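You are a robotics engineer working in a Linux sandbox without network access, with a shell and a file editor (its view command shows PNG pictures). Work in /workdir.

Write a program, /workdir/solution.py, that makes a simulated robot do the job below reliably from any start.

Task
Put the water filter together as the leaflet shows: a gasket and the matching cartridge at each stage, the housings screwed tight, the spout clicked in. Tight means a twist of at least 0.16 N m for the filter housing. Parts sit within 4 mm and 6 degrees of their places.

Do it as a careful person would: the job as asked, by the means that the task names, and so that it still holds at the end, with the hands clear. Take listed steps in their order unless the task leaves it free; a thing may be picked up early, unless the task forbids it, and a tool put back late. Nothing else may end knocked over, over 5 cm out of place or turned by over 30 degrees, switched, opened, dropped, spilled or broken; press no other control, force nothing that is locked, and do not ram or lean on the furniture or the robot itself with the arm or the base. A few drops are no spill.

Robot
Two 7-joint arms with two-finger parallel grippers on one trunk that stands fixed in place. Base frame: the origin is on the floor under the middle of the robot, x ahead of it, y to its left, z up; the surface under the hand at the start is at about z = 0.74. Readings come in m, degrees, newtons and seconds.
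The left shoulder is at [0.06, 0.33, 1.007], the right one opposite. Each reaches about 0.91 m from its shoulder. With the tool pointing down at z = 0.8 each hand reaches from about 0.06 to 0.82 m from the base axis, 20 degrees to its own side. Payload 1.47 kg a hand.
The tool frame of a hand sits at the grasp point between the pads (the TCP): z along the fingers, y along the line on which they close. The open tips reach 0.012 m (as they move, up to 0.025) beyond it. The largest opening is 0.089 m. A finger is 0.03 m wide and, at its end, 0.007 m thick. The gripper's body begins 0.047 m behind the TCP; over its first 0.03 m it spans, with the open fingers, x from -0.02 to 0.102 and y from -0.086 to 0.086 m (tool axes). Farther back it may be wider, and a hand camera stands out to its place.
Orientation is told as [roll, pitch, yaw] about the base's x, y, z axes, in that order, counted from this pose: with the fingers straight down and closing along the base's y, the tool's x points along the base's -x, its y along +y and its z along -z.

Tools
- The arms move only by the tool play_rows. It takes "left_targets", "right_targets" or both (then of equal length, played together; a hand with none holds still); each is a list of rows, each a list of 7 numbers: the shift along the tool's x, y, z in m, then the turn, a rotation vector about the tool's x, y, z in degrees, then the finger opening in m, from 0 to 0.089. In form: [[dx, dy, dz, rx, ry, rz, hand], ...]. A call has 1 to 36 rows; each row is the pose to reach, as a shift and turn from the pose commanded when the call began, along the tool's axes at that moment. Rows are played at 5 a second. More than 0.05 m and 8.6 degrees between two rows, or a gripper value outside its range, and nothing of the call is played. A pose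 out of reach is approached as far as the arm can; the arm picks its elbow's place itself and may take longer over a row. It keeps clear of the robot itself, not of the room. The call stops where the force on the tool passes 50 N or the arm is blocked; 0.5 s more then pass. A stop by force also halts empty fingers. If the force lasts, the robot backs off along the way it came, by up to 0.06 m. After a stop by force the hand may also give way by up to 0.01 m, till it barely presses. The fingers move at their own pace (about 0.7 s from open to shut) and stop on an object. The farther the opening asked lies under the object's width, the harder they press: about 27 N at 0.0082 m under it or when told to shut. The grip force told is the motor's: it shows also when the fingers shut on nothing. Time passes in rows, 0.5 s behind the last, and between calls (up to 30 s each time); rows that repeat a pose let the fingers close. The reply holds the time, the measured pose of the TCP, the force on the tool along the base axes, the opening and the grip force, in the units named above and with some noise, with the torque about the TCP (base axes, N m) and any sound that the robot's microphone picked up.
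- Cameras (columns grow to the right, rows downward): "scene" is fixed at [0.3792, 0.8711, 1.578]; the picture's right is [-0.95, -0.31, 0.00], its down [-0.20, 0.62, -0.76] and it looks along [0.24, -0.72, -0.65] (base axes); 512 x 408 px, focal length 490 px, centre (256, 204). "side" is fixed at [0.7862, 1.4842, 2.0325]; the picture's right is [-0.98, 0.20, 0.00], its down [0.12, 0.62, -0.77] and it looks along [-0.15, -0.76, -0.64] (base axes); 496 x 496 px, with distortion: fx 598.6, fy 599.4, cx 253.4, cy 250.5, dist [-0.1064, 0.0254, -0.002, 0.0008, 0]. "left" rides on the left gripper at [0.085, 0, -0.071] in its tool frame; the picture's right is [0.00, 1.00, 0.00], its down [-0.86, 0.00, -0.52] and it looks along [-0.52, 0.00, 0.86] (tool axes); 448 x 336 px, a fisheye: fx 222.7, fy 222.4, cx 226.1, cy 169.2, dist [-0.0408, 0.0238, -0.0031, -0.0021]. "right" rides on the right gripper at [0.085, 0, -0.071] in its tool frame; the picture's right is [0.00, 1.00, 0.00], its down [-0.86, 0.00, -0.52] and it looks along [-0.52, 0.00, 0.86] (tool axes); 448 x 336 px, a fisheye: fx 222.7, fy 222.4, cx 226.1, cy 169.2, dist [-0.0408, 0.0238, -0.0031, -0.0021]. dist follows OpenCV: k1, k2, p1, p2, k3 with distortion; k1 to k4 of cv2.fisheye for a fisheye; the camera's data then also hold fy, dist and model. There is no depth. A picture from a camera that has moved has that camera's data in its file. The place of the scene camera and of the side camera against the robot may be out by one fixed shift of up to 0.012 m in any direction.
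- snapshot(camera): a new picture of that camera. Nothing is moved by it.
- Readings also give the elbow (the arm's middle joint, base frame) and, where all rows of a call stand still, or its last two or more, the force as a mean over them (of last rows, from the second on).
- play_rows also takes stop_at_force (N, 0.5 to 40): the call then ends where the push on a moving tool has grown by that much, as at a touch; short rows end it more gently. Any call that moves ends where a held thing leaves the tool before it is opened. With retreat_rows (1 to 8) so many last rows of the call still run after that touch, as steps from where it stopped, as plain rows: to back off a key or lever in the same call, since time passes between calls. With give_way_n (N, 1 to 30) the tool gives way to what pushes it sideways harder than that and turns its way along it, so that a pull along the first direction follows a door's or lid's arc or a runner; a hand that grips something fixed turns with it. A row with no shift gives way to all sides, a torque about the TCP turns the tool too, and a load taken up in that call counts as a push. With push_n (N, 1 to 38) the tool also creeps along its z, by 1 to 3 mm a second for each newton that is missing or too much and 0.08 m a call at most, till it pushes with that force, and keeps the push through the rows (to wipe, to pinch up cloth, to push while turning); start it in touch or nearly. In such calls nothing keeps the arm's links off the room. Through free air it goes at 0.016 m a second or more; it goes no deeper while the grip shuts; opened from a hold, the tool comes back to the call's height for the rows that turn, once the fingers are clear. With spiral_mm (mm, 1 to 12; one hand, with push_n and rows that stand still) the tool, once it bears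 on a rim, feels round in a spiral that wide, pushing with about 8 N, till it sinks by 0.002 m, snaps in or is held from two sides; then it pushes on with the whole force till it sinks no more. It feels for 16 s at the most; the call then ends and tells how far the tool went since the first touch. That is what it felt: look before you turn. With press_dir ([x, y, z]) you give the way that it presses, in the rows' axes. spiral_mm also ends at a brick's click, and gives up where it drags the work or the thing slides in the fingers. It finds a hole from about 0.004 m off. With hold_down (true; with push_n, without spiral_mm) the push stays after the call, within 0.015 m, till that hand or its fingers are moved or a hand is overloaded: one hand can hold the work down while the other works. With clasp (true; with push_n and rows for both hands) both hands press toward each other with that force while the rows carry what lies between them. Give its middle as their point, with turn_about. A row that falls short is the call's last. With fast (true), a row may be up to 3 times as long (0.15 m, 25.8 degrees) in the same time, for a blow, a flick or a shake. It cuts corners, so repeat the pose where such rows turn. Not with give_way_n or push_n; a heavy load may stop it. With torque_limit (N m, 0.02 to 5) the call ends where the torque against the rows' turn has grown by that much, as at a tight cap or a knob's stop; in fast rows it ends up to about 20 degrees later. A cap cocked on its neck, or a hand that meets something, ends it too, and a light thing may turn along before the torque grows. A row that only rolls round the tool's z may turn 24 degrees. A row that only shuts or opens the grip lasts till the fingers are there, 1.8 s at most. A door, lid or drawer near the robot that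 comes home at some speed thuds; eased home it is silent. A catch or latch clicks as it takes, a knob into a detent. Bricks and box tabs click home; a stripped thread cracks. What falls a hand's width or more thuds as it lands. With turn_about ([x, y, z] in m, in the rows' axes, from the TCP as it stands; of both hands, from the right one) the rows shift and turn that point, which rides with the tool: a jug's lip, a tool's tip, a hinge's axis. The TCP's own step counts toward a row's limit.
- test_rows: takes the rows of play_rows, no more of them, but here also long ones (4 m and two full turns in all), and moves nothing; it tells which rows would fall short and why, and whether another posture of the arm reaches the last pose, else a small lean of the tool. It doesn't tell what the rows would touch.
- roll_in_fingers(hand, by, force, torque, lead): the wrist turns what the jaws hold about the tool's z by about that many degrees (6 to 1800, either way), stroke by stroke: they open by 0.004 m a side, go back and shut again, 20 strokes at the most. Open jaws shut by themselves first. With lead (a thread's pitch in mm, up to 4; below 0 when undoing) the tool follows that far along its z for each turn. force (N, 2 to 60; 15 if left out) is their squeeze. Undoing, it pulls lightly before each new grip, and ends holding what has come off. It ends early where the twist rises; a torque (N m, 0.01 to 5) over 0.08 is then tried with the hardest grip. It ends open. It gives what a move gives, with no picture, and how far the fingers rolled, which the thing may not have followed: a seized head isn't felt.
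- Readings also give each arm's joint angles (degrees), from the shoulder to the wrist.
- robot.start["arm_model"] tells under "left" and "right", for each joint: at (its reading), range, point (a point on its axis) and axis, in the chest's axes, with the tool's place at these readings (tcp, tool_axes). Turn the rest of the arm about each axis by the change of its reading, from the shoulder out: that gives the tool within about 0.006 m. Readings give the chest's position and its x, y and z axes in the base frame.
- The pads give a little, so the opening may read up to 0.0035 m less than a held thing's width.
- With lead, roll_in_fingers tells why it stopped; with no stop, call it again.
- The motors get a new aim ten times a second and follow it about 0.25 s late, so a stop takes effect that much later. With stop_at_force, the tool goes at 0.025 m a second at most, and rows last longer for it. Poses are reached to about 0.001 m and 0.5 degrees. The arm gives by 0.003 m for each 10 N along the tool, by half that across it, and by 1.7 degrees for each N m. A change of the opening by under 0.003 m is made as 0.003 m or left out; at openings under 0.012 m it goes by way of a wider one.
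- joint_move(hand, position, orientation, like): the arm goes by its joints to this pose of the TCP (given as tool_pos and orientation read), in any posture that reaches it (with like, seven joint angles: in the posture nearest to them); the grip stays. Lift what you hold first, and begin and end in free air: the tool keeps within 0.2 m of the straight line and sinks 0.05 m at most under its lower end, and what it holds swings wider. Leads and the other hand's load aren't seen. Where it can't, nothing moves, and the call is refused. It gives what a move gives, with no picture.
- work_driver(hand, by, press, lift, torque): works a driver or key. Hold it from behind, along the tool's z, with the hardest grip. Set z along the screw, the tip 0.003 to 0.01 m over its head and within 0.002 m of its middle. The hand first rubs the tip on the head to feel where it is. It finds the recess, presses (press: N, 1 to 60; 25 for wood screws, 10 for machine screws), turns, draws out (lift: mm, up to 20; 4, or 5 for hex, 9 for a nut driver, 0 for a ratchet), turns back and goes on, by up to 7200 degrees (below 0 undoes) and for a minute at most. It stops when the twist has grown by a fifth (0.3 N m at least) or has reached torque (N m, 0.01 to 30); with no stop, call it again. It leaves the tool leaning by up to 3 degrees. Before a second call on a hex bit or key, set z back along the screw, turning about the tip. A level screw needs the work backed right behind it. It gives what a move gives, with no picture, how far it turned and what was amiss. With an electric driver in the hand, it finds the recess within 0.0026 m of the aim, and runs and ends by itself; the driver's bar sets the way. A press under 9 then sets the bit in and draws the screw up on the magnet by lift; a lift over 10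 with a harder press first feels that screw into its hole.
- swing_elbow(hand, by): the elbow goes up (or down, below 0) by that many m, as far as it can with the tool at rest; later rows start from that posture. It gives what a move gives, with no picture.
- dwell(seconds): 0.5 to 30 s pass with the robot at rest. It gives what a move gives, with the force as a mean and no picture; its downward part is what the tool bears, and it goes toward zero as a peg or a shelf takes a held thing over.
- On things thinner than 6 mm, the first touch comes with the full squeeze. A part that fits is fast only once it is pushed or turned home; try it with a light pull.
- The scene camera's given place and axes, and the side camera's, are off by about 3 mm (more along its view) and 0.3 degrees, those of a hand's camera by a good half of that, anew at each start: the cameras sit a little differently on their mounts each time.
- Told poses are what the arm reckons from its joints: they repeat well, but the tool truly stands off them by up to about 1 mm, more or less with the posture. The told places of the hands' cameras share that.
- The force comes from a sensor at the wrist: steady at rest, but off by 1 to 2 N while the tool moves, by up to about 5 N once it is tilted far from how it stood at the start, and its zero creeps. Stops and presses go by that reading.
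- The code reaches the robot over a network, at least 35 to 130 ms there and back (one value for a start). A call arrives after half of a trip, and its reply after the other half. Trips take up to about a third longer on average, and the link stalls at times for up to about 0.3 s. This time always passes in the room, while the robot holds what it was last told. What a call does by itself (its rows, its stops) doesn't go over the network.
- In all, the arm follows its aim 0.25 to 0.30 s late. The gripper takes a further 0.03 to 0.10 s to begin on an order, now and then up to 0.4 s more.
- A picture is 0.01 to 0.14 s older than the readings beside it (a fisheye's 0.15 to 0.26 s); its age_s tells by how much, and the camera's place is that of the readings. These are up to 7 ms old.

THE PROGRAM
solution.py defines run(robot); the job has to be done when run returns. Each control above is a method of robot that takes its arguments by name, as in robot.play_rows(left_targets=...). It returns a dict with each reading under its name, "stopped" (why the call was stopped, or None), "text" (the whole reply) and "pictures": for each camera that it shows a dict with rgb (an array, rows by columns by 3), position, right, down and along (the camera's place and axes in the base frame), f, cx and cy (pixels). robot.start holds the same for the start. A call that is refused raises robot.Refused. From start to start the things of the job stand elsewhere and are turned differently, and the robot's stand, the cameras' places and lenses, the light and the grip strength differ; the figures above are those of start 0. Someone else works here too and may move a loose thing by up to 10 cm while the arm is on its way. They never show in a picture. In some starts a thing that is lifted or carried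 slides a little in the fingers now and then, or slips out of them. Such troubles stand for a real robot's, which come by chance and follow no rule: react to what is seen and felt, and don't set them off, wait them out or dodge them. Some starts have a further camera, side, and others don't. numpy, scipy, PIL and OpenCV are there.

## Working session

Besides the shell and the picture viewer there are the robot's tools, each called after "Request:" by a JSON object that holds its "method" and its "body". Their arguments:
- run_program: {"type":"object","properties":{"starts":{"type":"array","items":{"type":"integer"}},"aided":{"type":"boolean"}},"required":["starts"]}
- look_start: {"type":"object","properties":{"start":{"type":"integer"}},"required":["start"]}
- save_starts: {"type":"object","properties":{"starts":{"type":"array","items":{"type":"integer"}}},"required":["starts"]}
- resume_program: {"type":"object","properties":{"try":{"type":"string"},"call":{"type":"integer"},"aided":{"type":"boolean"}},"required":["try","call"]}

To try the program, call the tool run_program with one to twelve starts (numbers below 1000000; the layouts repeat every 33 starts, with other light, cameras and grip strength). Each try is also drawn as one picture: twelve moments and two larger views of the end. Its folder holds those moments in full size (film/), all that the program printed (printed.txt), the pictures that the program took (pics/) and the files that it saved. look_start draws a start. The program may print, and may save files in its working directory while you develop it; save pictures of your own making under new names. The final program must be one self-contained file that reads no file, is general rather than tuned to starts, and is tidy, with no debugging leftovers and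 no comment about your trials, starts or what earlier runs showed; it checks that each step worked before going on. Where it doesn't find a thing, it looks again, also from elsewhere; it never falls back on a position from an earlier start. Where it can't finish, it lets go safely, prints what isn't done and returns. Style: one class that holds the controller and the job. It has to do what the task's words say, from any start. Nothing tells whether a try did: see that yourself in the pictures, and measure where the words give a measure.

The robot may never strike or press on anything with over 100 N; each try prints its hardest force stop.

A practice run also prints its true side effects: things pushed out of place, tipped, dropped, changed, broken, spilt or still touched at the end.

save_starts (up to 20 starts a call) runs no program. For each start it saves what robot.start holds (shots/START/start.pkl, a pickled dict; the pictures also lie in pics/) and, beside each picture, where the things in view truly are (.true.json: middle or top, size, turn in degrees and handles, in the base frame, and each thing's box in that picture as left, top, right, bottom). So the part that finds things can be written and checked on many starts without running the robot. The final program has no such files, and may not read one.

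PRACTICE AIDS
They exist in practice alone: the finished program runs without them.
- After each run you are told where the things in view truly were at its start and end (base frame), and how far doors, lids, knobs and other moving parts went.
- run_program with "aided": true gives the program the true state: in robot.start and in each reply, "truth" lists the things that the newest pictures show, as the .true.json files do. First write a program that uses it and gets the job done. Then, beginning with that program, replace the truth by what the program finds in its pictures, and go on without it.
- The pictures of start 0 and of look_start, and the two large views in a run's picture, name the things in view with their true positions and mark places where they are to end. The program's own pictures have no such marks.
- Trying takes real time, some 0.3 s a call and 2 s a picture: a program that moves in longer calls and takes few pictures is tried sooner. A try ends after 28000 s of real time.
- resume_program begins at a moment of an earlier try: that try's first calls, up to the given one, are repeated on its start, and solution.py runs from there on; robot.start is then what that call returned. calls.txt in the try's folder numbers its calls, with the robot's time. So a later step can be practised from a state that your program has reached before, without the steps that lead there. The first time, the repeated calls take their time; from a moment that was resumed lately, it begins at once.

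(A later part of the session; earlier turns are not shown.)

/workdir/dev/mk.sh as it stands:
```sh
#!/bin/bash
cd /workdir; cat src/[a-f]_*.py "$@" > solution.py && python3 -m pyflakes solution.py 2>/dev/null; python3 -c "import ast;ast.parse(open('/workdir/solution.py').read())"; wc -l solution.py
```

Request:
{"method": "run_program", "body": {"starts": [371,373,390,384,391,392,381,376]}}

```text
start 371: the program ran to its end; ended at 3 s after 5 calls; force stops 0; side effects: none; picture: runs/074_start371/film.png
truly, at the start (base frame, m): rubber gasket middle [0.692, 0.516, 0.755], turned -99.0 degrees; sediment cartridge middle [0.755, 0.391, 0.791], turned -148.0 degrees; rubber gasket middle [0.678, 0.429, 0.755], turned -99.0 degrees; carbon cartridge middle [0.746, 0.328, 0.791], turned -99.0 degrees; rubber gasket middle [0.663, 0.342, 0.755], turned -99.0 degrees; mineral cartridge middle [0.775, 0.502, 0.791], turned -99.0 degrees; filter housing middle [0.75, -0.16, 0.804], turned -94.0 degrees; filter housing middle [0.744, -0.247, 0.804], turned -94.0 degrees; filter housing middle [0.737, -0.335, 0.804], turned -94.0 degrees; gooseneck spout middle [0.637, -0.196, 0.837], turned -94.0 degrees; filter base middle [0.645, 0.088, 0.772], turned -90.0 degrees; parts tray middle [0.714, -0.245, 0.759], turned -94.0 degrees
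truly, at the end (base frame, m): rubber gasket middle [0.692, 0.516, 0.755], turned -99.0 degrees; sediment cartridge middle [0.755, 0.391, 0.791], turned -148.0 degrees; rubber gasket middle [0.678, 0.429, 0.755], turned -99.0 degrees; carbon cartridge middle [0.746, 0.328, 0.791], turned -99.0 degrees; rubber gasket middle [0.663, 0.342, 0.755], turned -99.0 degrees; mineral cartridge middle [0.775, 0.502, 0.791], turned -99.0 degrees; filter housing middle [0.75, -0.16, 0.804], turned -94.0 degrees; filter housing middle [0.744, -0.247, 0.804], turned -94.0 degrees; filter housing middle [0.737, -0.335, 0.804], turned -94.0 degrees; gooseneck spout middle [0.637, -0.196, 0.837], turned -94.0 degrees; filter base middle [0.645, 0.088, 0.772], turned -90.0 degrees; parts tray middle [0.714, -0.245, 0.759], turned -94.0 degrees
CRASHED

start 373: the program ran to its end; ended at 3 s after 5 calls; force stops 0; side effects: none; picture: runs/074_start373/film.png
truly, at the start (base frame, m): rubber gasket middle [0.668, 0.416, 0.755], turned -94.0 degrees; sediment cartridge middle [0.732, 0.337, 0.791], turned 84.0 degrees; rubber gasket middle [0.663, 0.328, 0.755], turned -94.0 degrees; carbon cartridge middle [0.741, 0.235, 0.791], turned -94.0 degrees; rubber gasket middle [0.657, 0.24, 0.755], turned -94.0 degrees; mineral cartridge middle [0.752, 0.41, 0.791], turned -94.0 degrees; filter housing middle [0.759, -0.252, 0.804], turned -97.0 degrees; filter housing middle [0.757, -0.349, 0.804], turned 82.0 degrees; filter housing middle [0.739, -0.427, 0.804], turned -97.0 degrees; gooseneck spout middle [0.645, -0.282, 0.837], turned -97.0 degrees; filter base middle [0.645, -0.012, 0.772], turned -90.0 degrees
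truly, at the end (base frame, m): rubber gasket middle [0.668, 0.416, 0.755], turned -94.0 degrees; sediment cartridge middle [0.732, 0.337, 0.791], turned 84.0 degrees; rubber gasket middle [0.663, 0.328, 0.755], turned -94.0 degrees; carbon cartridge middle [0.741, 0.235, 0.791], turned -94.0 degrees; rubber gasket middle [0.657, 0.24, 0.755], turned -94.0 degrees; mineral cartridge middle [0.752, 0.41, 0.791], turned -94.0 degrees; filter housing middle [0.759, -0.252, 0.804], turned -97.0 degrees; filter housing middle [0.757, -0.349, 0.804], turned 82.0 degrees; filter housing middle [0.739, -0.427, 0.804], turned -97.0 degrees; gooseneck spout middle [0.645, -0.282, 0.837], turned -97.0 degrees; filter base middle [0.645, -0.012, 0.772], turned -90.0 degrees; parts tray middle [0.719, -0.336, 0.759], turned -97.0 degrees
CRASHED

start 390: the program ran to its end; ended at 3 s after 5 calls; force stops 0; side effects: none; picture: runs/074_start390/film.png
truly, at the start (base frame, m): rubber gasket middle [0.666, 0.424, 0.755], turned -94.0 degrees; sediment cartridge middle [0.737, 0.312, 0.791], turned 148.0 degrees; rubber gasket middle [0.661, 0.336, 0.755], turned -94.0 degrees; carbon cartridge middle [0.753, 0.224, 0.791], turned 12.0 degrees; rubber gasket middle [0.655, 0.249, 0.755], turned -94.0 degrees; mineral cartridge middle [0.726, 0.375, 0.791], turned -110.0 degrees; filter housing middle [0.735, -0.253, 0.804], turned -90.0 degrees; filter housing middle [0.721, -0.344, 0.773], turned 155.0 degrees; filter housing middle [0.735, -0.429, 0.804], turned -90.0 degrees; gooseneck spout middle [0.625, -0.297, 0.837], turned -90.0 degrees; filter base middle [0.645, -0.012, 0.772], turned -90.0 degrees
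truly, at the end (base frame, m): rubber gasket middle [0.666, 0.424, 0.755], turned -94.0 degrees; sediment cartridge middle [0.737, 0.312, 0.791], turned 148.0 degrees; rubber gasket middle [0.661, 0.336, 0.755], turned -94.0 degrees; carbon cartridge middle [0.753, 0.224, 0.791], turned 12.0 degrees; rubber gasket middle [0.655, 0.249, 0.755], turned -94.0 degrees; mineral cartridge middle [0.726, 0.375, 0.791], turned -110.0 degrees; filter housing middle [0.735, -0.253, 0.804], turned -90.0 degrees; filter housing middle [0.721, -0.344, 0.773], turned 155.0 degrees; filter housing middle [0.735, -0.429, 0.804], turned -90.0 degrees; gooseneck spout middle [0.625, -0.297, 0.837], turned -90.0 degrees; filter base middle [0.645, -0.012, 0.772], turned -90.0 degrees; parts tray middle [0.705, -0.341, 0.759], turned -90.0 degrees
CRASHED

start 384: the program ran to its end; ended at 13 s after 7 calls; force stops 0; side effects: none; picture: runs/074_start384/film.png
truly, at the start (base frame, m): rubber gasket middle [0.662, 0.392, 0.755], turned -91.0 degrees; sediment cartridge middle [0.745, 0.303, 0.791], turned -91.0 degrees; rubber gasket middle [0.661, 0.304, 0.755], turned -91.0 degrees; carbon cartridge middle [0.755, 0.241, 0.791], turned -97.0 degrees; rubber gasket middle [0.66, 0.216, 0.755], turned -91.0 degrees; mineral cartridge middle [0.731, 0.382, 0.791], turned 126.0 degrees; filter housing middle [0.727, -0.258, 0.773], turned -143.0 degrees; filter housing middle [0.735, -0.341, 0.804], turned -90.0 degrees; filter housing middle [0.735, -0.429, 0.804], turned -90.0 degrees; gooseneck spout middle [0.625, -0.297, 0.837], turned -90.0 degrees
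truly, at the end (base frame, m): rubber gasket middle [0.662, 0.392, 0.755], turned -91.0 degrees; sediment cartridge middle [0.745, 0.303, 0.791], turned -91.0 degrees; rubber gasket middle [0.661, 0.304, 0.755], turned -91.0 degrees; carbon cartridge middle [0.755, 0.241, 0.791], turned -97.0 degrees; rubber gasket middle [0.66, 0.216, 0.755], turned -91.0 degrees; mineral cartridge middle [0.731, 0.382, 0.791], turned 126.0 degrees; filter housing middle [0.727, -0.258, 0.773], turned -143.0 degrees; filter housing middle [0.735, -0.341, 0.804], turned -90.0 degrees; filter housing middle [0.735, -0.429, 0.804], turned -90.0 degrees; gooseneck spout middle [0.625, -0.297, 0.837], turned -90.0 degrees; filter base middle [0.645, -0.012, 0.772], turned -90.0 degrees; parts tray middle [0.705, -0.341, 0.759], turned -90.0 degrees
CRASHED

start 391: the program ran to its end; ended at 14 s after 7 calls; force stops 0; side effects: none; picture: runs/074_start391/film.png
truly, at the start (base frame, m): rubber gasket middle [0.67, 0.42, 0.755], turned -93.0 degrees; sediment cartridge middle [0.73, 0.345, 0.791], turned -156.0 degrees; rubber gasket middle [0.665, 0.332, 0.755], turned -93.0 degrees; carbon cartridge middle [0.726, 0.264, 0.791], turned 142.0 degrees; rubber gasket middle [0.661, 0.244, 0.755], turned -93.0 degrees; mineral cartridge middle [0.754, 0.415, 0.791], turned -93.0 degrees; filter housing middle [0.722, -0.262, 0.773], turned -176.0 degrees; filter housing middle [0.748, -0.355, 0.804], turned -80.0 degrees; filter housing middle [0.74, -0.447, 0.773], turned 174.0 degrees; gooseneck spout middle [0.632, -0.331, 0.837], turned -80.0 degrees
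truly, at the end (base frame, m): rubber gasket middle [0.67, 0.42, 0.755], turned -93.0 degrees; sediment cartridge middle [0.73, 0.345, 0.791], turned -156.0 degrees; rubber gasket middle [0.665, 0.332, 0.755], turned -93.0 degrees; carbon cartridge middle [0.726, 0.264, 0.791], turned 142.0 degrees; rubber gasket middle [0.661, 0.244, 0.755], turned -93.0 degrees; mineral cartridge middle [0.754, 0.415, 0.791], turned -93.0 degrees; filter housing middle [0.722, -0.262, 0.773], turned -176.0 degrees; filter housing middle [0.748, -0.355, 0.804], turned -80.0 degrees; filter housing middle [0.74, -0.447, 0.773], turned 174.0 degrees; gooseneck spout middle [0.632, -0.331, 0.837], turned -80.0 degrees; filter base middle [0.645, -0.012, 0.772], turned -90.0 degrees
CRASHED

start 392: the program ran to its end; ended at 13 s after 7 calls; force stops 0; side effects: none; picture: runs/074_start392/film.png
truly, at the start (base frame, m): rubber gasket middle [0.678, 0.402, 0.755], turned -94.0 degrees; sediment cartridge middle [0.755, 0.309, 0.791], turned -94.0 degrees; rubber gasket middle [0.671, 0.315, 0.755], turned -94.0 degrees; carbon cartridge middle [0.768, 0.242, 0.791], turned 26.0 degrees; rubber gasket middle [0.665, 0.227, 0.755], turned -94.0 degrees; mineral cartridge middle [0.751, 0.363, 0.791], turned -161.0 degrees; filter housing middle [0.736, -0.275, 0.804], turned -87.0 degrees; filter housing middle [0.74, -0.363, 0.804], turned -87.0 degrees; filter housing middle [0.725, -0.441, 0.773], turned 15.0 degrees; gooseneck spout middle [0.628, -0.325, 0.837], turned -87.0 degrees
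truly, at the end (base frame, m): rubber gasket middle [0.678, 0.402, 0.755], turned -94.0 degrees; sediment cartridge middle [0.755, 0.309, 0.791], turned -94.0 degrees; rubber gasket middle [0.671, 0.315, 0.755], turned -94.0 degrees; carbon cartridge middle [0.768, 0.242, 0.791], turned 26.0 degrees; rubber gasket middle [0.665, 0.227, 0.755], turned -94.0 degrees; mineral cartridge middle [0.751, 0.363, 0.791], turned -161.0 degrees; filter housing middle [0.736, -0.275, 0.804], turned -87.0 degrees; filter housing middle [0.74, -0.363, 0.804], turned -87.0 degrees; filter housing middle [0.725, -0.441, 0.773], turned 15.0 degrees; gooseneck spout middle [0.628, -0.325, 0.837], turned -87.0 degrees; filter base middle [0.645, -0.012, 0.772], turned -90.0 degrees
CRASHED

start 381: the program ran to its end; ended at 13 s after 7 calls; force stops 0; side effects: none; picture: runs/074_start381/film.png
truly, at the start (base frame, m): rubber gasket middle [0.653, 0.351, 0.755], turned -89.0 degrees; sediment cartridge middle [0.749, 0.289, 0.791], turned 94.0 degrees; rubber gasket middle [0.654, 0.263, 0.755], turned -89.0 degrees; carbon cartridge middle [0.725, 0.192, 0.791], turned 52.0 degrees; rubber gasket middle [0.656, 0.175, 0.755], turned -89.0 degrees; mineral cartridge middle [0.737, 0.352, 0.791], turned -89.0 degrees; filter housing middle [0.747, -0.324, 0.804], turned -87.0 degrees; filter housing middle [0.753, -0.412, 0.804], turned -87.0 degrees; filter housing middle [0.713, -0.513, 0.773], turned -1.0 degrees; gooseneck spout middle [0.64, -0.375, 0.837], turned -86.0 degrees
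truly, at the end (base frame, m): rubber gasket middle [0.653, 0.351, 0.755], turned -89.0 degrees; sediment cartridge middle [0.749, 0.289, 0.791], turned 94.0 degrees; rubber gasket middle [0.654, 0.263, 0.755], turned -89.0 degrees; carbon cartridge middle [0.725, 0.192, 0.791], turned 52.0 degrees; rubber gasket middle [0.656, 0.175, 0.755], turned -89.0 degrees; mineral cartridge middle [0.737, 0.352, 0.791], turned -89.0 degrees; filter housing middle [0.747, -0.324, 0.804], turned -87.0 degrees; filter housing middle [0.753, -0.412, 0.804], turned -87.0 degrees; filter housing middle [0.713, -0.513, 0.773], turned -1.0 degrees; gooseneck spout middle [0.64, -0.375, 0.837], turned -86.0 degrees; filter base middle [0.645, -0.062, 0.772], turned -90.0 degrees
CRASHED

start 376: the program ran to its end; ended at 14 s after 7 calls; force stops 0; side effects: none; picture: runs/074_start376/film.png
truly, at the start (base frame, m): rubber gasket middle [0.663, 0.404, 0.755], turned -90.0 degrees; sediment cartridge middle [0.734, 0.283, 0.791], turned -45.0 degrees; rubber gasket middle [0.663, 0.316, 0.755], turned -90.0 degrees; carbon cartridge middle [0.747, 0.228, 0.791], turned -90.0 degrees; rubber gasket middle [0.663, 0.228, 0.755], turned -90.0 degrees; mineral cartridge middle [0.747, 0.404, 0.791], turned -90.0 degrees; filter housing middle [0.726, -0.231, 0.773], turned -173.0 degrees; filter housing middle [0.738, -0.33, 0.804], turned -91.0 degrees; filter housing middle [0.692, -0.432, 0.773], turned 175.0 degrees; gooseneck spout middle [0.628, -0.284, 0.837], turned -91.0 degrees
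truly, at the end (base frame, m): rubber gasket middle [0.663, 0.404, 0.755], turned -90.0 degrees; sediment cartridge middle [0.734, 0.283, 0.791], turned -45.0 degrees; rubber gasket middle [0.663, 0.316, 0.755], turned -90.0 degrees; carbon cartridge middle [0.747, 0.228, 0.791], turned -90.0 degrees; rubber gasket middle [0.663, 0.228, 0.755], turned -90.0 degrees; mineral cartridge middle [0.747, 0.404, 0.791], turned -90.0 degrees; filter housing middle [0.726, -0.231, 0.773], turned -173.0 degrees; filter housing middle [0.738, -0.33, 0.804], turned -91.0 degrees; filter housing middle [0.692, -0.432, 0.773], turned 175.0 degrees; gooseneck spout middle [0.628, -0.284, 0.837], turned -91.0 degrees; filter base middle [0.645, -0.012, 0.772], turned -90.0 degrees; parts tray middle [0.708, -0.329, 0.759], turned -91.0 degrees
CRASHED
```

```bash
cd /workdir; tail -n 8 runs/074_start371/log.txt
```

```text
    picture = self.command("snapshot", camera=hand)["pictures"][hand]
              ~~~~~~~~~~~~^^^^^^^^^^^^^^^^^^^^^^^^^
  File "solution.py", line 1775, in command
    if r['time_s']>720: raise Stop()
       ~^^^^^^^^^^
KeyError: 'time_s'

3/5 real 5
```

```bash
cd /workdir; sed -i "s/if r\['time_s'\]>720/if r.get('time_s',0)>720/" dev/x74.py; dev/mk.sh dev/dbg3.py dev/x74.py; grep -n "time_s" solution.py
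```

```text
1808 solution.py
1703:    def t(s): return '%d/%d'%(s.readings['time_s'],s.ncall)
1775:        if r.get('time_s',0)>720: raise Stop()
```

Request:
{"method": "run_program", "body": {"starts": [371,373,390,384,391,392,381,376]}}

```text
start 371: the program ran to its end; ended at 725 s after 469 calls; force stops 0; side effects: none; picture: runs/075_start371/film.png
truly, at the start (base frame, m): rubber gasket middle [0.692, 0.516, 0.755], turned -99.0 degrees; sediment cartridge middle [0.755, 0.391, 0.791], turned -148.0 degrees; rubber gasket middle [0.678, 0.429, 0.755], turned -99.0 degrees; carbon cartridge middle [0.746, 0.328, 0.791], turned -99.0 degrees; rubber gasket middle [0.663, 0.342, 0.755], turned -99.0 degrees; mineral cartridge middle [0.775, 0.502, 0.791], turned -99.0 degrees; filter housing middle [0.75, -0.16, 0.804], turned -94.0 degrees; filter housing middle [0.744, -0.247, 0.804], turned -94.0 degrees; filter housing middle [0.737, -0.335, 0.804], turned -94.0 degrees; gooseneck spout middle [0.637, -0.196, 0.837], turned -94.0 degrees; filter base middle [0.645, 0.088, 0.772], turned -90.0 degrees; parts tray middle [0.714, -0.245, 0.759], turned -94.0 degrees
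truly, at the end (base frame, m): rubber gasket middle [0.692, 0.516, 0.755], turned -99.0 degrees; sediment cartridge middle [0.755, 0.391, 0.791], turned -148.0 degrees; rubber gasket middle [0.678, 0.429, 0.755], turned -99.0 degrees; carbon cartridge middle [0.746, 0.328, 0.791], turned -99.0 degrees; rubber gasket middle [0.663, 0.342, 0.755], turned -99.0 degrees; mineral cartridge middle [0.775, 0.502, 0.791], turned -99.0 degrees; filter housing middle [0.75, -0.16, 0.804], turned -94.0 degrees; filter housing middle [0.744, -0.248, 0.804], turned -94.0 degrees; filter housing middle [0.737, -0.335, 0.804], turned -94.0 degrees; gooseneck spout middle [0.661, -0.073, 0.868], turned 29.0 degrees; filter base middle [0.645, 0.088, 0.772], turned -90.0 degrees
CRASHED

start 373: the program ran to its end; ended at 722 s after 439 calls; force stops 0; side effects: purifier spout on the floor; picture: runs/075_start373/film.png
truly, at the start (base frame, m): rubber gasket middle [0.668, 0.416, 0.755], turned -94.0 degrees; sediment cartridge middle [0.732, 0.337, 0.791], turned 84.0 degrees; rubber gasket middle [0.663, 0.328, 0.755], turned -94.0 degrees; carbon cartridge middle [0.741, 0.235, 0.791], turned -94.0 degrees; rubber gasket middle [0.657, 0.24, 0.755], turned -94.0 degrees; mineral cartridge middle [0.752, 0.41, 0.791], turned -94.0 degrees; filter housing middle [0.759, -0.252, 0.804], turned -97.0 degrees; filter housing middle [0.757, -0.349, 0.804], turned 82.0 degrees; filter housing middle [0.739, -0.427, 0.804], turned -97.0 degrees; gooseneck spout middle [0.645, -0.282, 0.837], turned -97.0 degrees; filter base middle [0.645, -0.012, 0.772], turned -90.0 degrees
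truly, at the end (base frame, m): rubber gasket middle [0.668, 0.416, 0.755], turned -94.0 degrees; sediment cartridge middle [0.732, 0.337, 0.791], turned 84.0 degrees; rubber gasket middle [0.663, 0.328, 0.755], turned -94.0 degrees; carbon cartridge middle [0.741, 0.235, 0.791], turned -94.0 degrees; rubber gasket middle [0.657, 0.24, 0.755], turned -94.0 degrees; mineral cartridge middle [0.752, 0.41, 0.791], turned -94.0 degrees; filter housing middle [0.759, -0.252, 0.804], turned -97.0 degrees; filter housing middle [0.757, -0.349, 0.804], turned 82.0 degrees; filter housing middle [0.739, -0.427, 0.804], turned -97.0 degrees; gooseneck spout middle [0.548, -0.501, 0.008], turned -156.0 degrees
CRASHED

start 390: the program ran to its end; ended at 720 s after 447 calls; force stops 0; side effects: purifier spout is still touched; picture: runs/075_start390/film.png
truly, at the start (base frame, m): rubber gasket middle [0.666, 0.424, 0.755], turned -94.0 degrees; sediment cartridge middle [0.737, 0.312, 0.791], turned 148.0 degrees; rubber gasket middle [0.661, 0.336, 0.755], turned -94.0 degrees; carbon cartridge middle [0.753, 0.224, 0.791], turned 12.0 degrees; rubber gasket middle [0.655, 0.249, 0.755], turned -94.0 degrees; mineral cartridge middle [0.726, 0.375, 0.791], turned -110.0 degrees; filter housing middle [0.735, -0.253, 0.804], turned -90.0 degrees; filter housing middle [0.721, -0.344, 0.773], turned 155.0 degrees; filter housing middle [0.735, -0.429, 0.804], turned -90.0 degrees; gooseneck spout middle [0.625, -0.297, 0.837], turned -90.0 degrees; filter base middle [0.645, -0.012, 0.772], turned -90.0 degrees
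truly, at the end (base frame, m): rubber gasket middle [0.666, 0.424, 0.755], turned -94.0 degrees; sediment cartridge middle [0.737, 0.312, 0.791], turned 148.0 degrees; rubber gasket middle [0.661, 0.336, 0.755], turned -94.0 degrees; carbon cartridge middle [0.753, 0.224, 0.791], turned 12.0 degrees; rubber gasket middle [0.655, 0.249, 0.755], turned -94.0 degrees; mineral cartridge middle [0.726, 0.375, 0.791], turned -110.0 degrees; filter housing middle [0.735, -0.253, 0.804], turned -90.0 degrees; filter housing middle [0.721, -0.344, 0.773], turned 62.0 degrees; filter housing middle [0.735, -0.429, 0.804], turned -90.0 degrees; gooseneck spout middle [0.663, -0.123, 0.909], turned 137.0 degrees; filter base middle [0.645, -0.012, 0.772], turned -90.0 degrees; parts tray middle [0.705, -0.341, 0.759], turned -90.0 degrees; leaflet middle [0.944, -0.004, 0.873], turned -88.0 degrees
CRASHED

start 384: the program ran to its end; ended at 725 s after 412 calls; force stops 0; side effects: purifier spout is still touched; picture: runs/075_start384/film.png
truly, at the start (base frame, m): rubber gasket middle [0.662, 0.392, 0.755], turned -91.0 degrees; sediment cartridge middle [0.745, 0.303, 0.791], turned -91.0 degrees; rubber gasket middle [0.661, 0.304, 0.755], turned -91.0 degrees; carbon cartridge middle [0.755, 0.241, 0.791], turned -97.0 degrees; rubber gasket middle [0.66, 0.216, 0.755], turned -91.0 degrees; mineral cartridge middle [0.731, 0.382, 0.791], turned 126.0 degrees; filter housing middle [0.727, -0.258, 0.773], turned -143.0 degrees; filter housing middle [0.735, -0.341, 0.804], turned -90.0 degrees; filter housing middle [0.735, -0.429, 0.804], turned -90.0 degrees; gooseneck spout middle [0.625, -0.297, 0.837], turned -90.0 degrees
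truly, at the end (base frame, m): rubber gasket middle [0.662, 0.394, 0.755], turned -91.0 degrees; sediment cartridge middle [0.745, 0.304, 0.791], turned -91.0 degrees; rubber gasket middle [0.661, 0.306, 0.755], turned -91.0 degrees; carbon cartridge middle [0.755, 0.242, 0.791], turned -97.0 degrees; rubber gasket middle [0.659, 0.218, 0.755], turned -91.0 degrees; mineral cartridge middle [0.731, 0.383, 0.791], turned 125.0 degrees; filter housing middle [0.728, -0.261, 0.773], turned -53.0 degrees; filter housing middle [0.735, -0.341, 0.804], turned -90.0 degrees; filter housing middle [0.735, -0.429, 0.804], turned -90.0 degrees; gooseneck spout middle [0.671, -0.131, 0.906], turned 133.0 degrees; filter base middle [0.645, -0.012, 0.772], turned -90.0 degrees; parts tray middle [0.705, -0.342, 0.759], turned -90.0 degrees; leaflet middle [0.962, -0.124, 0.873], turned -105.0 degrees
CRASHED

start 391: the program ran to its end; ended at 713 s after 465 calls; force stops 0; side effects: none; picture: runs/075_start391/film.png
truly, at the start (base frame, m): rubber gasket middle [0.67, 0.42, 0.755], turned -93.0 degrees; sediment cartridge middle [0.73, 0.345, 0.791], turned -156.0 degrees; rubber gasket middle [0.665, 0.332, 0.755], turned -93.0 degrees; carbon cartridge middle [0.726, 0.264, 0.791], turned 142.0 degrees; rubber gasket middle [0.661, 0.244, 0.755], turned -93.0 degrees; mineral cartridge middle [0.754, 0.415, 0.791], turned -93.0 degrees; filter housing middle [0.722, -0.262, 0.773], turned -176.0 degrees; filter housing middle [0.748, -0.355, 0.804], turned -80.0 degrees; filter housing middle [0.74, -0.447, 0.773], turned 174.0 degrees; gooseneck spout middle [0.632, -0.331, 0.837], turned -80.0 degrees
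truly, at the end (base frame, m): rubber gasket middle [0.67, 0.42, 0.755], turned -93.0 degrees; sediment cartridge middle [0.73, 0.345, 0.791], turned -156.0 degrees; rubber gasket middle [0.665, 0.332, 0.755], turned -93.0 degrees; carbon cartridge middle [0.726, 0.264, 0.791], turned 142.0 degrees; rubber gasket middle [0.661, 0.244, 0.755], turned -93.0 degrees; mineral cartridge middle [0.754, 0.415, 0.791], turned -93.0 degrees; filter housing middle [0.721, -0.259, 0.773], turned -86.0 degrees; filter housing middle [0.748, -0.355, 0.804], turned -80.0 degrees; filter housing middle [0.74, -0.447, 0.773], turned 79.0 degrees; gooseneck spout middle [0.617, -0.146, 0.867], turned -89.0 degrees
The water filter is put together.

start 392: the program ran to its end; ended at 721 s after 477 calls; force stops 0; side effects: none; picture: runs/075_start392/film.png
truly, at the start (base frame, m): rubber gasket middle [0.678, 0.402, 0.755], turned -94.0 degrees; sediment cartridge middle [0.755, 0.309, 0.791], turned -94.0 degrees; rubber gasket middle [0.671, 0.315, 0.755], turned -94.0 degrees; carbon cartridge middle [0.768, 0.242, 0.791], turned 26.0 degrees; rubber gasket middle [0.665, 0.227, 0.755], turned -94.0 degrees; mineral cartridge middle [0.751, 0.363, 0.791], turned -161.0 degrees; filter housing middle [0.736, -0.275, 0.804], turned -87.0 degrees; filter housing middle [0.74, -0.363, 0.804], turned -87.0 degrees; filter housing middle [0.725, -0.441, 0.773], turned 15.0 degrees; gooseneck spout middle [0.628, -0.325, 0.837], turned -87.0 degrees
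truly, at the end (base frame, m): rubber gasket middle [0.678, 0.402, 0.755], turned -94.0 degrees; sediment cartridge middle [0.755, 0.309, 0.791], turned -94.0 degrees; rubber gasket middle [0.671, 0.315, 0.755], turned -94.0 degrees; carbon cartridge middle [0.768, 0.242, 0.791], turned 26.0 degrees; rubber gasket middle [0.665, 0.227, 0.755], turned -94.0 degrees; mineral cartridge middle [0.751, 0.363, 0.791], turned -161.0 degrees; filter housing middle [0.697, -0.284, 0.804], turned -25.0 degrees; filter housing middle [0.74, -0.363, 0.804], turned -87.0 degrees; filter housing middle [0.725, -0.441, 0.773], turned 109.0 degrees; gooseneck spout middle [0.545, 0.046, 0.772], turned 32.0 degrees; filter base middle [0.645, -0.012, 0.772], turned -90.0 degrees; parts tray middle [0.713, 0.312, 0.746], turned -94.0 degrees; leaflet middle [0.956, -0.001, 0.873], turned -99.0 degrees; parts tray middle [0.71, -0.365, 0.759], turned -87.0 degrees
CRASHED

start 381: the program ran to its end; ended at 556 s after 359 calls; force stops 0; side effects: none; picture: runs/075_start381/film.png
truly, at the start (base frame, m): rubber gasket middle [0.653, 0.351, 0.755], turned -89.0 degrees; sediment cartridge middle [0.749, 0.289, 0.791], turned 94.0 degrees; rubber gasket middle [0.654, 0.263, 0.755], turned -89.0 degrees; carbon cartridge middle [0.725, 0.192, 0.791], turned 52.0 degrees; rubber gasket middle [0.656, 0.175, 0.755], turned -89.0 degrees; mineral cartridge middle [0.737, 0.352, 0.791], turned -89.0 degrees; filter housing middle [0.747, -0.324, 0.804], turned -87.0 degrees; filter housing middle [0.753, -0.412, 0.804], turned -87.0 degrees; filter housing middle [0.713, -0.513, 0.773], turned -1.0 degrees; gooseneck spout middle [0.64, -0.375, 0.837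], turned -86.0 degrees
truly, at the end (base frame, m): rubber gasket middle [0.653, 0.351, 0.755], turned -89.0 degrees; sediment cartridge middle [0.749, 0.289, 0.791], turned 94.0 degrees; rubber gasket middle [0.654, 0.263, 0.755], turned -89.0 degrees; carbon cartridge middle [0.725, 0.192, 0.791], turned 52.0 degrees; rubber gasket middle [0.656, 0.175, 0.755], turned -89.0 degrees; mineral cartridge middle [0.737, 0.352, 0.791], turned -89.0 degrees; filter housing middle [0.747, -0.324, 0.804], turned -87.0 degrees; filter housing middle [0.753, -0.412, 0.804], turned -87.0 degrees; filter housing middle [0.712, -0.513, 0.773], turned -96.0 degrees; gooseneck spout middle [0.617, -0.196, 0.867], turned -89.0 degrees
The water filter is put together.

start 376: the program ran to its end; ended at 723 s after 407 calls; force stops 0; side effects: none; picture: runs/075_start376/film.png
truly, at the start (base frame, m): rubber gasket middle [0.663, 0.404, 0.755], turned -90.0 degrees; sediment cartridge middle [0.734, 0.283, 0.791], turned -45.0 degrees; rubber gasket middle [0.663, 0.316, 0.755], turned -90.0 degrees; carbon cartridge middle [0.747, 0.228, 0.791], turned -90.0 degrees; rubber gasket middle [0.663, 0.228, 0.755], turned -90.0 degrees; mineral cartridge middle [0.747, 0.404, 0.791], turned -90.0 degrees; filter housing middle [0.726, -0.231, 0.773], turned -173.0 degrees; filter housing middle [0.738, -0.33, 0.804], turned -91.0 degrees; filter housing middle [0.692, -0.432, 0.773], turned 175.0 degrees; gooseneck spout middle [0.628, -0.284, 0.837], turned -91.0 degrees
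truly, at the end (base frame, m): rubber gasket middle [0.663, 0.404, 0.755], turned -90.0 degrees; sediment cartridge middle [0.734, 0.283, 0.791], turned -45.0 degrees; rubber gasket middle [0.663, 0.316, 0.755], turned -90.0 degrees; carbon cartridge middle [0.747, 0.228, 0.791], turned -90.0 degrees; rubber gasket middle [0.663, 0.228, 0.755], turned -90.0 degrees; mineral cartridge middle [0.747, 0.404, 0.791], turned -90.0 degrees; filter housing middle [0.726, -0.231, 0.773], turned 97.0 degrees; filter housing middle [0.737, -0.331, 0.804], turned -91.0 degrees; filter housing middle [0.693, -0.432, 0.773], turned 85.0 degrees; gooseneck spout middle [0.548, -0.185, 0.754], turned -90.0 degrees; filter base middle [0.645, -0.012, 0.772], turned -90.0 degrees; parts tray middle [0.708, -0.331, 0.759], turned -90.0 degrees
CRASHED
```

```bash
cd /workdir; for f in runs/075_start*/log.txt; do echo $f; sed -n '/fit_spout/,$p' $f | grep -E "DROP|LAY|SET DOWN|lower to \[7(75|81|69)|in hand|!!" | awk '/SET DOWN/{printf "\n   %s set:", $1} /DROP/{printf "\n  DROP"} /LAY/{printf " LAY"} /lower to \[775/{printf " rim"} /lower to \[781/{printf " t(%s)", $(NF-2)} /lower to \[769/{printf " IN"} /in hand/{s=$0; sub(/.*change /,"",s); sub(/\] \[.*/,"",s); sub(/True |False /,"",s); printf " %s]", s} /!!/{printf " !%s %s %s %s", $5,$6,$7,$8}'; echo; done | cut -c1-260
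```

```text
runs/075_start371/log.txt

  DROP !   
   159/112 set: [-1.0 0.6 1.9] t(74) IN !is not where it !is not seen to !is not where it !is to be found. !is to be found. !is to be found.
runs/075_start373/log.txt

  DROP !   
   178/119 set: [0.0 0.0 0.0] t(60) IN !is not where it !no way to take !is to be found. !is to be found.
runs/075_start376/log.txt

  DROP !    !is not where it
   276/159 set: [0.0 0.0 0.0] t(59) [-2.3 0.0 29.1] t(48) [1.1 0.6 0.4] t(50) IN [-1.4 0.7 -1.9]
  DROP !    !is not where it !is not where it !is not where it !is not where it !is not where it
runs/075_start381/log.txt

  DROP !    !is not where it
   214/135 set: [-8.8 -0.8 15.3] t(52) [-2.1 0.1 2.5] t(52) [1.0 0.3 -0.6] t(54) IN [-0.3 -1.5 1.0]
  DROP !    !slipped out of the
   444/283 set: [-0.2 0.2 4.0] t(73) IN [-1.4 0.1 -1.2] rim t(2) IN !is put together. 
runs/075_start384/log.txt

  DROP !    !is not where it !is not where it !is not where it !is not where it !is not where it !is not where it !is not where it
   523/301 set: [2.5 -0.3 0.9] t(89) IN
  DROP !    [-1.4 -0.1 0.9] LAY
   716/410 set:
   log(' set:
runs/075_start390/log.txt

  DROP !   
   162/110 set: [-6.6 1.1 13.9] t(68) [0.9 -1.1 6.2] t(67) [0.6 0.4 -2.6] t(68) IN [2.7 0.3 -6.7]
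  DROP !    !is not where it !is not where it !is not where it !is not where it !is not where it
   703/435 set: [0.4 -0.3 -2.2]
   log(' set:
runs/075_start391/log.txt
 !slipped out of the
   157/103 set: [-9.6 0.1 -2.0] t(78) IN
  DROP !   
   282/183 set: [1.1 -0.7 1.4] t(75) IN
  DROP !    [-1.2 -0.6 1.4] LAY
   460/293 set: [-1.1 0.2 0.1] t(59) IN !is not where it
   571/363 set: [-0.3 0.2 -2.1] t(90) IN [-1.6 -1.1 2.3] rim t(2) t(2) t(2) t(2) t(2) t(2) IN [5.3 1.2 -6.0] !is put together. 
runs/075_start392/log.txt

  DROP !   
   173/112 set: [0.8 -0.3 2.0] t(74) [-1.2 0.4 1.9] t(74) [0.1 0.8 1.1] t(74) [-2.3 0.8 -7.0] t(78) [-0.1 -0.1 0.2] t(79) [-0.7 0.3 -2.7] t(80) [-0.8 -0.9 -0.6] t(81) [-0.5 -0.5 -0.9] t(82) !doesn't go into its
   309/205 set: [-0.6 0.1 -3.8] t(83) [4.0 -0.1 -2.8] t(85) [-0.7 -0.2 -2.4] t(86) [0.1 -0.1 -1.5] t(88) [0.5 0.2 -0.5] t(88) [-0.6 -0.1 -1.5] t(89) [-0.1 0.5 -1.0] t(89) [0.3 -0.1 0.1] t(90) IN [-0.1 0.3 -0.0]
  DROP !    [-1.1 -0.3 2.8] LAY
   604/407 set: [0.0 0.0 0.0] t(60) IN !is not where it
   706/472 set:
   log(' set:
```

```bash
cd /workdir; sed -n '/fit_spout/,$p' runs/075_start384/log.txt | grep -vE "NO [34] |tray|gasket|sediment|carbon|mineral|housing" | cut -c1-170 | head -n 70; echo ======; sed -n '/fit_spout/,$p' runs/075_start371/log.txt | grep -vE "NO [34] |tray|gasket|sediment|carbon|mineral|housing" | cut -c1-170 | head -n 60; diff -r src_073 src | grep -c .
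```

```text
98/59 fit_spout() cpu 14
     v19 spout OK 1 ev 0.99 0.61 0.65 sc 0.94 [654.1 -296.2 838.3] tilt 2.0
     v20 spout OK 1 ev 0.99 0.56 0.59 sc 0.86 [654.1 -296.7 838.3] tilt 1.9
   116/74 grip right spout lean 1 twist 175 gap 0.0087 28.6 miss [0.6 0.2 0.2] Fz 0.3
   HOLD at [-12.0 0.0 172.0] closing [-0. -1.  0.] fingers [ 0.  0. -1.]
   DROP [646.4 -176.6 814.4]
!! Trouble: dropped.
     v23 base OK 1 ev 0.97 0.97 0.97 sc 1.46 [645.5 -10.3 740.0] tilt 0.0
     v23 spout NO 2 ev 0.94 0.20 0.01 sc 0.20 [643.8 -145.1 864.7] tilt 0.5
   142/88 scan (0, (15, 55, 95), 0.34, 0.7) {}
     v26 spout OK 3 ev 0.99 0.42 0.40 sc 0.62 [529.9 -192.0 795.2] tilt 85.4
     v27 spout NO 1 ev 0.99 0.10 0.15 sc 0.17 [530.8 -194.1 795.2] tilt 85.4
!! Trouble: the spout is not where it was.
     v30 base OK 1 ev 0.97 0.97 0.97 sc 1.46 [645.6 -9.8 740.0] tilt 0.0
     v30 spout NO 2 ev 0.94 0.21 0.03 sc 0.23 [644.1 -144.9 866.5] tilt 0.7
   183/110 scan (0, (0, 35, 75, 120), 0.3, 0.63) {}
     v34 spout OK 4 ev 0.97 0.33 0.55 sc 0.61 [539.1 -222.1 761.0] tilt 95.2
     v34 spout OK 4 ev 0.97 0.39 0.50 sc 0.65 [542.3 -222.5 758.4] tilt 86.6
     v35 spout NO 1 ev 0.88 0.36 -0.08 sc 0.32 [543.5 -226.0 758.4] tilt 86.6
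!! Trouble: the spout is not where it was.
     v38 base OK 1 ev 0.97 0.97 0.97 sc 1.46 [645.6 -10.3 740.0] tilt 0.0
     v38 spout NO 2 ev 0.94 0.25 0.04 sc 0.27 [643.3 -144.5 866.8] tilt 0.8
   227/136 scan (0, (15, 55, 95), 0.34, 0.7) {}
   230/138 SWING from right J[130, 40, -130, 129, 40, 70, 134] [459.3 -209.1 1040.2] [ 0.2  0.1 -1. ]
   234/139 STRAIGHTEN right J[83, 26, -80, 101, 36, 63, 142] J[-26, -33, 7, 134, 4, 78, 145]
     v41 spout OK 3 ev 0.99 0.39 0.44 sc 0.61 [530.4 -192.8 793.7] tilt 85.3
     v42 spout NO 1 ev 0.99 0.16 0.11 sc 0.22 [530.1 -193.6 793.7] tilt 85.3
!! Trouble: the spout is not where it was.
     v45 base OK 1 ev 0.97 0.97 0.97 sc 1.46 [645.4 -10.0 740.0] tilt 0.0
     v45 spout NO 2 ev 0.94 0.23 0.04 sc 0.25 [644.1 -144.8 865.3] tilt 0.6
   276/162 scan (0, (0, 35, 75, 120), 0.3, 0.63) {}
     v49 spout OK 4 ev 0.97 0.38 0.57 sc 0.66 [539.2 -223.1 759.8] tilt 96.9
     v49 spout OK 4 ev 0.92 0.33 0.51 sc 0.59 [544.4 -221.1 759.3] tilt 86.6
     v50 spout NO 1 ev 0.80 0.35 0.02 sc 0.37 [546.2 -224.9 759.3] tilt 86.6
!! Trouble: the spout is not where it was.
     v53 base OK 1 ev 0.97 0.97 0.97 sc 1.46 [645.5 -10.5 740.0] tilt 0.0
     v53 spout NO 2 ev 0.94 0.21 0.03 sc 0.22 [643.9 -144.7 864.5] tilt 0.4
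   319/188 scan (0, (15, 55, 95), 0.34, 0.7) {}
   323/190 SWING from right J[110, 60, -125, 127, 58, 87, 121] [458.7 -209.5 1040.2] [ 0.2  0.1 -1. ]
   328/191 STRAIGHTEN right J[82, 52, -99, 98, 63, 82, 129] J[-26, -32, 7, 134, 4, 78, 145]
     v56 spout OK 3 ev 0.99 0.38 0.40 sc 0.58 [531.2 -192.6 794.5] tilt 84.6
     v57 spout NO 1 ev 0.99 0.21 0.20 sc 0.31 [529.4 -194.4 794.5] tilt 84.6
!! Trouble: the spout is not where it was.
     v60 base OK 1 ev 0.97 0.97 0.97 sc 1.46 [645.8 -10.1 740.0] tilt 0.0
     v60 spout NO 2 ev 0.94 0.24 0.04 sc 0.26 [643.3 -145.0 867.1] tilt 0.7
   378/218 scan (0, (0, 35, 75, 120), 0.3, 0.63) {}
     v64 spout OK 4 ev 0.98 0.40 0.44 sc 0.62 [538.0 -221.3 760.8] tilt 96.3
     v64 spout OK 4 ev 0.97 0.37 0.52 sc 0.63 [542.7 -223.1 758.3] tilt 86.9
     v65 spout NO 1 ev 0.99 0.25 0.19 sc 0.34 [545.5 -225.3 758.3] tilt 86.9
!! Trouble: the spout is not where it was.
     v68 base OK 1 ev 0.97 0.97 0.97 sc 1.46 [645.3 -10.9 740.0] tilt 0.0
     v68 spout NO 2 ev 0.94 0.23 0.04 sc 0.25 [644.9 -146.4 864.8] tilt 0.9
   430/246 scan (0, (15, 55, 95), 0.34, 0.7) {}
   433/248 SWING from right J[118, 50, -126, 127, 50, 79, 126] [459.4 -209.3 1040.1] [ 0.2  0.1 -1. ]
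   438/249 STRAIGHTEN right J[83, 42, -92, 99, 53, 74, 134] J[-26, -33, 7, 134, 4, 78, 145]
     v71 spout OK 3 ev 0.92 0.30 0.42 sc 0.51 [575.5 -199.1 765.5] tilt 99.7
     v72 spout NO 1 ev 0.99 0.15 -0.06 sc 0.12 [575.9 -199.0 765.5] tilt 99.7
!! Trouble: the spout is not where it was.
     v75 base OK 1 ev 0.97 0.97 0.97 sc 1.46 [645.5 -9.8 740.0] tilt 0.0
     v75 spout NO 2 ev 0.94 0.24 0.03 sc 0.25 [644.9 -144.9 864.0] tilt 0.4
   477/272 scan (-0.35, (0, 35, 75, 120), 0.3, 0.63) {}
     v79 spout OK 4 ev 0.99 0.30 0.76 sc 0.68 [540.8 -235.4 749.2] tilt 92.0
     v80 spout OK 1 ev 0.99 0.31 0.65 sc 0.63 [541.0 -235.2 749.2] tilt 92.0
     v81 spout OK 1 ev 0.99 0.29 0.77 sc 0.68 [539.1 -235.7 749.2] tilt 92.0
   521/300 grip right spout lean 2 twist 19 gap 0.0087 28.0 miss [0.3 -0.5 0.5] Fz -0.1
   HOLD at [0.0 16.7 67.0] closing [-1.  0.  0.] fingers [-0. -1. -0.]
   523/301 SET DOWN
     v82 base OK 1 ev 0.43 0.95 0.95 sc 1.43 [643.3 -9.8 740.0] tilt 0.0
       fit_load v84 1 1 score 0.74 tilt 1.2
       fit_load v84 5 5 score 0.84 tilt 0.5
======
84/57 fit_spout() cpu 13
     v19 spout OK 1 ev 0.99 0.70 0.53 sc 0.97 [664.2 -198.4 838.6] tilt 1.6
     v20 spout OK 1 ev 0.99 0.68 0.53 sc 0.95 [665.0 -198.8 838.6] tilt 1.9
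   96/69 grip right spout lean 1 twist 163 gap 0.0087 25.6 miss [-0.3 0.3 0.0] Fz 0.1
   HOLD at [-12.0 0.0 172.0] closing [-0. -1.  0.] fingers [ 0.  0. -1.]
   DROP [647.6 -57.3 815.2]
!! Trouble: dropped.
     v23 base OK 1 ev 0.97 0.97 0.97 sc 1.46 [643.8 88.7 740.0] tilt 0.0
     v23 spout NO 2 ev 0.95 0.30 -0.05 sc 0.27 [643.1 -45.8 868.1] tilt 1.2
   115/82 scan (0, (15, 55, 95), 0.34, 0.7) {}
     v26 spout OK 3 ev 0.87 0.54 0.71 sc 0.90 [576.6 -106.2 748.9] tilt 92.3
   138/97 SWING from right J[-137, 48, 139, 132, -29, 87, -119] [360.0 -419.9 1039.8] [ 0. -0. -1.]
   142/98 STRAIGHTEN right J[-137, 48, 139, 132, -29, 87, -119] J[-2, -33, -10, 134, -6, 78, -144]
     v27 spout OK 1 ev 0.82 0.45 0.76 sc 0.83 [576.7 -106.2 748.8] tilt 92.3
     v28 spout OK 1 ev 0.77 0.49 0.77 sc 0.87 [577.0 -107.2 748.8] tilt 92.3
   157/111 grip right spout lean 17 twist 173 gap 0.0087 25.9 miss [0.2 0.5 -0.2] Fz 0.2
   HOLD at [0.0 21.2 87.7] closing [ 1. -0.  0.] fingers [-0.  -1.  -0.3]
   159/112 SET DOWN
     v29 base OK 1 ev 0.95 0.45 0.63 sc 0.76 [642.2 88.3 740.0] tilt 0.0
       fit_load v31 1 1 score 0.81 tilt 0.8
       fit_load v31 5 5 score 0.82 tilt 0.8
     in hand change True [-1.0 0.6 1.9] [-0.2 -0.7  0.2]
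   185/130 lower to [781.0] got [642.8 -44.9 781.0] F [0.9, -0.6, -0.2] gap 0.0087 26.5 lean 74 twist 2
   187/131 lower to [769.0] got [643.6 -45.2 774.1] F [1.2, -1.0, 0.6] gap 0.0087 25.6 lean 74 twist 2
   193/136 SWING from right J[-30, 8, 54, 145, -7, -44, 176] [574.2 -85.0 1040.3] [ 0.8  0.5 -0.3]
   197/137 STRAIGHTEN right J[-6, 42, 31, 140, -6, -70, 158] J[-27, -33, 8, 134, 4, 78, 145]
     v32 spout NO 1 ev 0.94 0.43 0.23 sc 0.54 [645.4 -43.7 867.6] tilt 0.6
!! Trouble: the spout is not where it was.
     v35 base OK 1 ev 0.97 0.95 0.93 sc 1.41 [643.7 88.8 740.0] tilt 0.0
     v35 spout OK 2 ev 0.95 0.49 0.17 sc 0.58 [643.4 -47.3 868.3] tilt 1.3
!! Trouble: the spout is not seen to sit in its place.
   213/150 SWING from right J[-84, 45, 127, 129, -42, 70, -150] [438.3 -147.2 1040.1] [ 0.2  0.1 -1. ]
   217/151 STRAIGHTEN right J[-34, 37, 80, 92, -43, 67, -158] J[-2, -33, -10, 134, -6, 78, -143]
     v36 spout OK 1 ev 0.95 0.47 0.35 sc 0.65 [643.3 -48.3 868.3] tilt 1.0
     v37 spout NO 1 ev 0.95 0.41 0.27 sc 0.54 [643.0 -47.8 868.3] tilt 0.9
!! Trouble: the spout is not where it was.
     v40 base OK 1 ev 0.97 0.95 0.93 sc 1.41 [643.4 89.3 740.0] tilt 0.0
     v40 spout NO 2 ev 0.94 0.46 0.16 sc 0.54 [644.5 -46.0 867.8] tilt 1.7
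   227/164 scan (0, (0, 35, 75, 120), 0.3, 0.63) {}
   248/180 scan (-0.35, (0, 35, 75, 120), 0.3, 0.63) {}
   258/184 SWING from right J[-137, 47, 139, 132, -28, 87, -119] [360.1 -420.0 1040.3] [-0. -0. -1.]
   262/185 STRAIGHTEN right J[-137, 47, 139, 132, -28, 87, -119] J[-2, -33, -10, 134, -6, 78, -143]
     v48 spout OK 4 ev 0.64 0.52 0.38 sc 0.71 [826.0 -63.5 766.2] tilt 103.7
   271/197 scan (0.35, (0, 35, 75, 120), 0.3, 0.63) {}
   304/214 scan (0, (15, 55, 95), 0.34, 0.7) {}
   321/223 scan (-0.35, (15, 55, 95), 0.34, 0.7) {}
   338/234 scan (0.35, (15, 55, 95), 0.34, 0.7) {}
!! Trouble: no spout is to be found.
     v64 base OK 1 ev 0.97 0.97 0.94 sc 1.44 [643.3 89.5 740.0] tilt 0.0
     v64 spout NO 2 ev 0.95 0.45 0.17 sc 0.53 [643.3 -46.5 869.2] tilt 1.3
   374/254 scan (0, (15, 55, 95), 0.34, 0.7) {}
   385/265 scan (-0.35, (15, 55, 95), 0.34, 0.7) {}
   395/269 SWING from right J[-138, 47, 139, 132, -28, 87, -119] [360.1 -420.2 1040.0] [ 0. -0. -1.]
   399/270 STRAIGHTEN right J[-138, 47, 139, 132, -28, 87, -119] J[-2, -33, -10, 134, -5, 78, -143]
   406/279 scan (0.35, (15, 55, 95), 0.34, 0.7) {}
   424/290 scan (0, (0, 35, 75, 120), 0.3, 0.63) {}
   441/302 scan (-0.35, (0, 35, 75, 120), 0.3, 0.63) {}
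     v81 spout OK 4 ev 0.60 0.47 0.55 sc 0.74 [827.5 -71.8 766.9] tilt 102.1
   459/316 scan (0.35, (0, 35, 75, 120), 0.3, 0.63) {}
!! Trouble: no spout is to be found.
57
```

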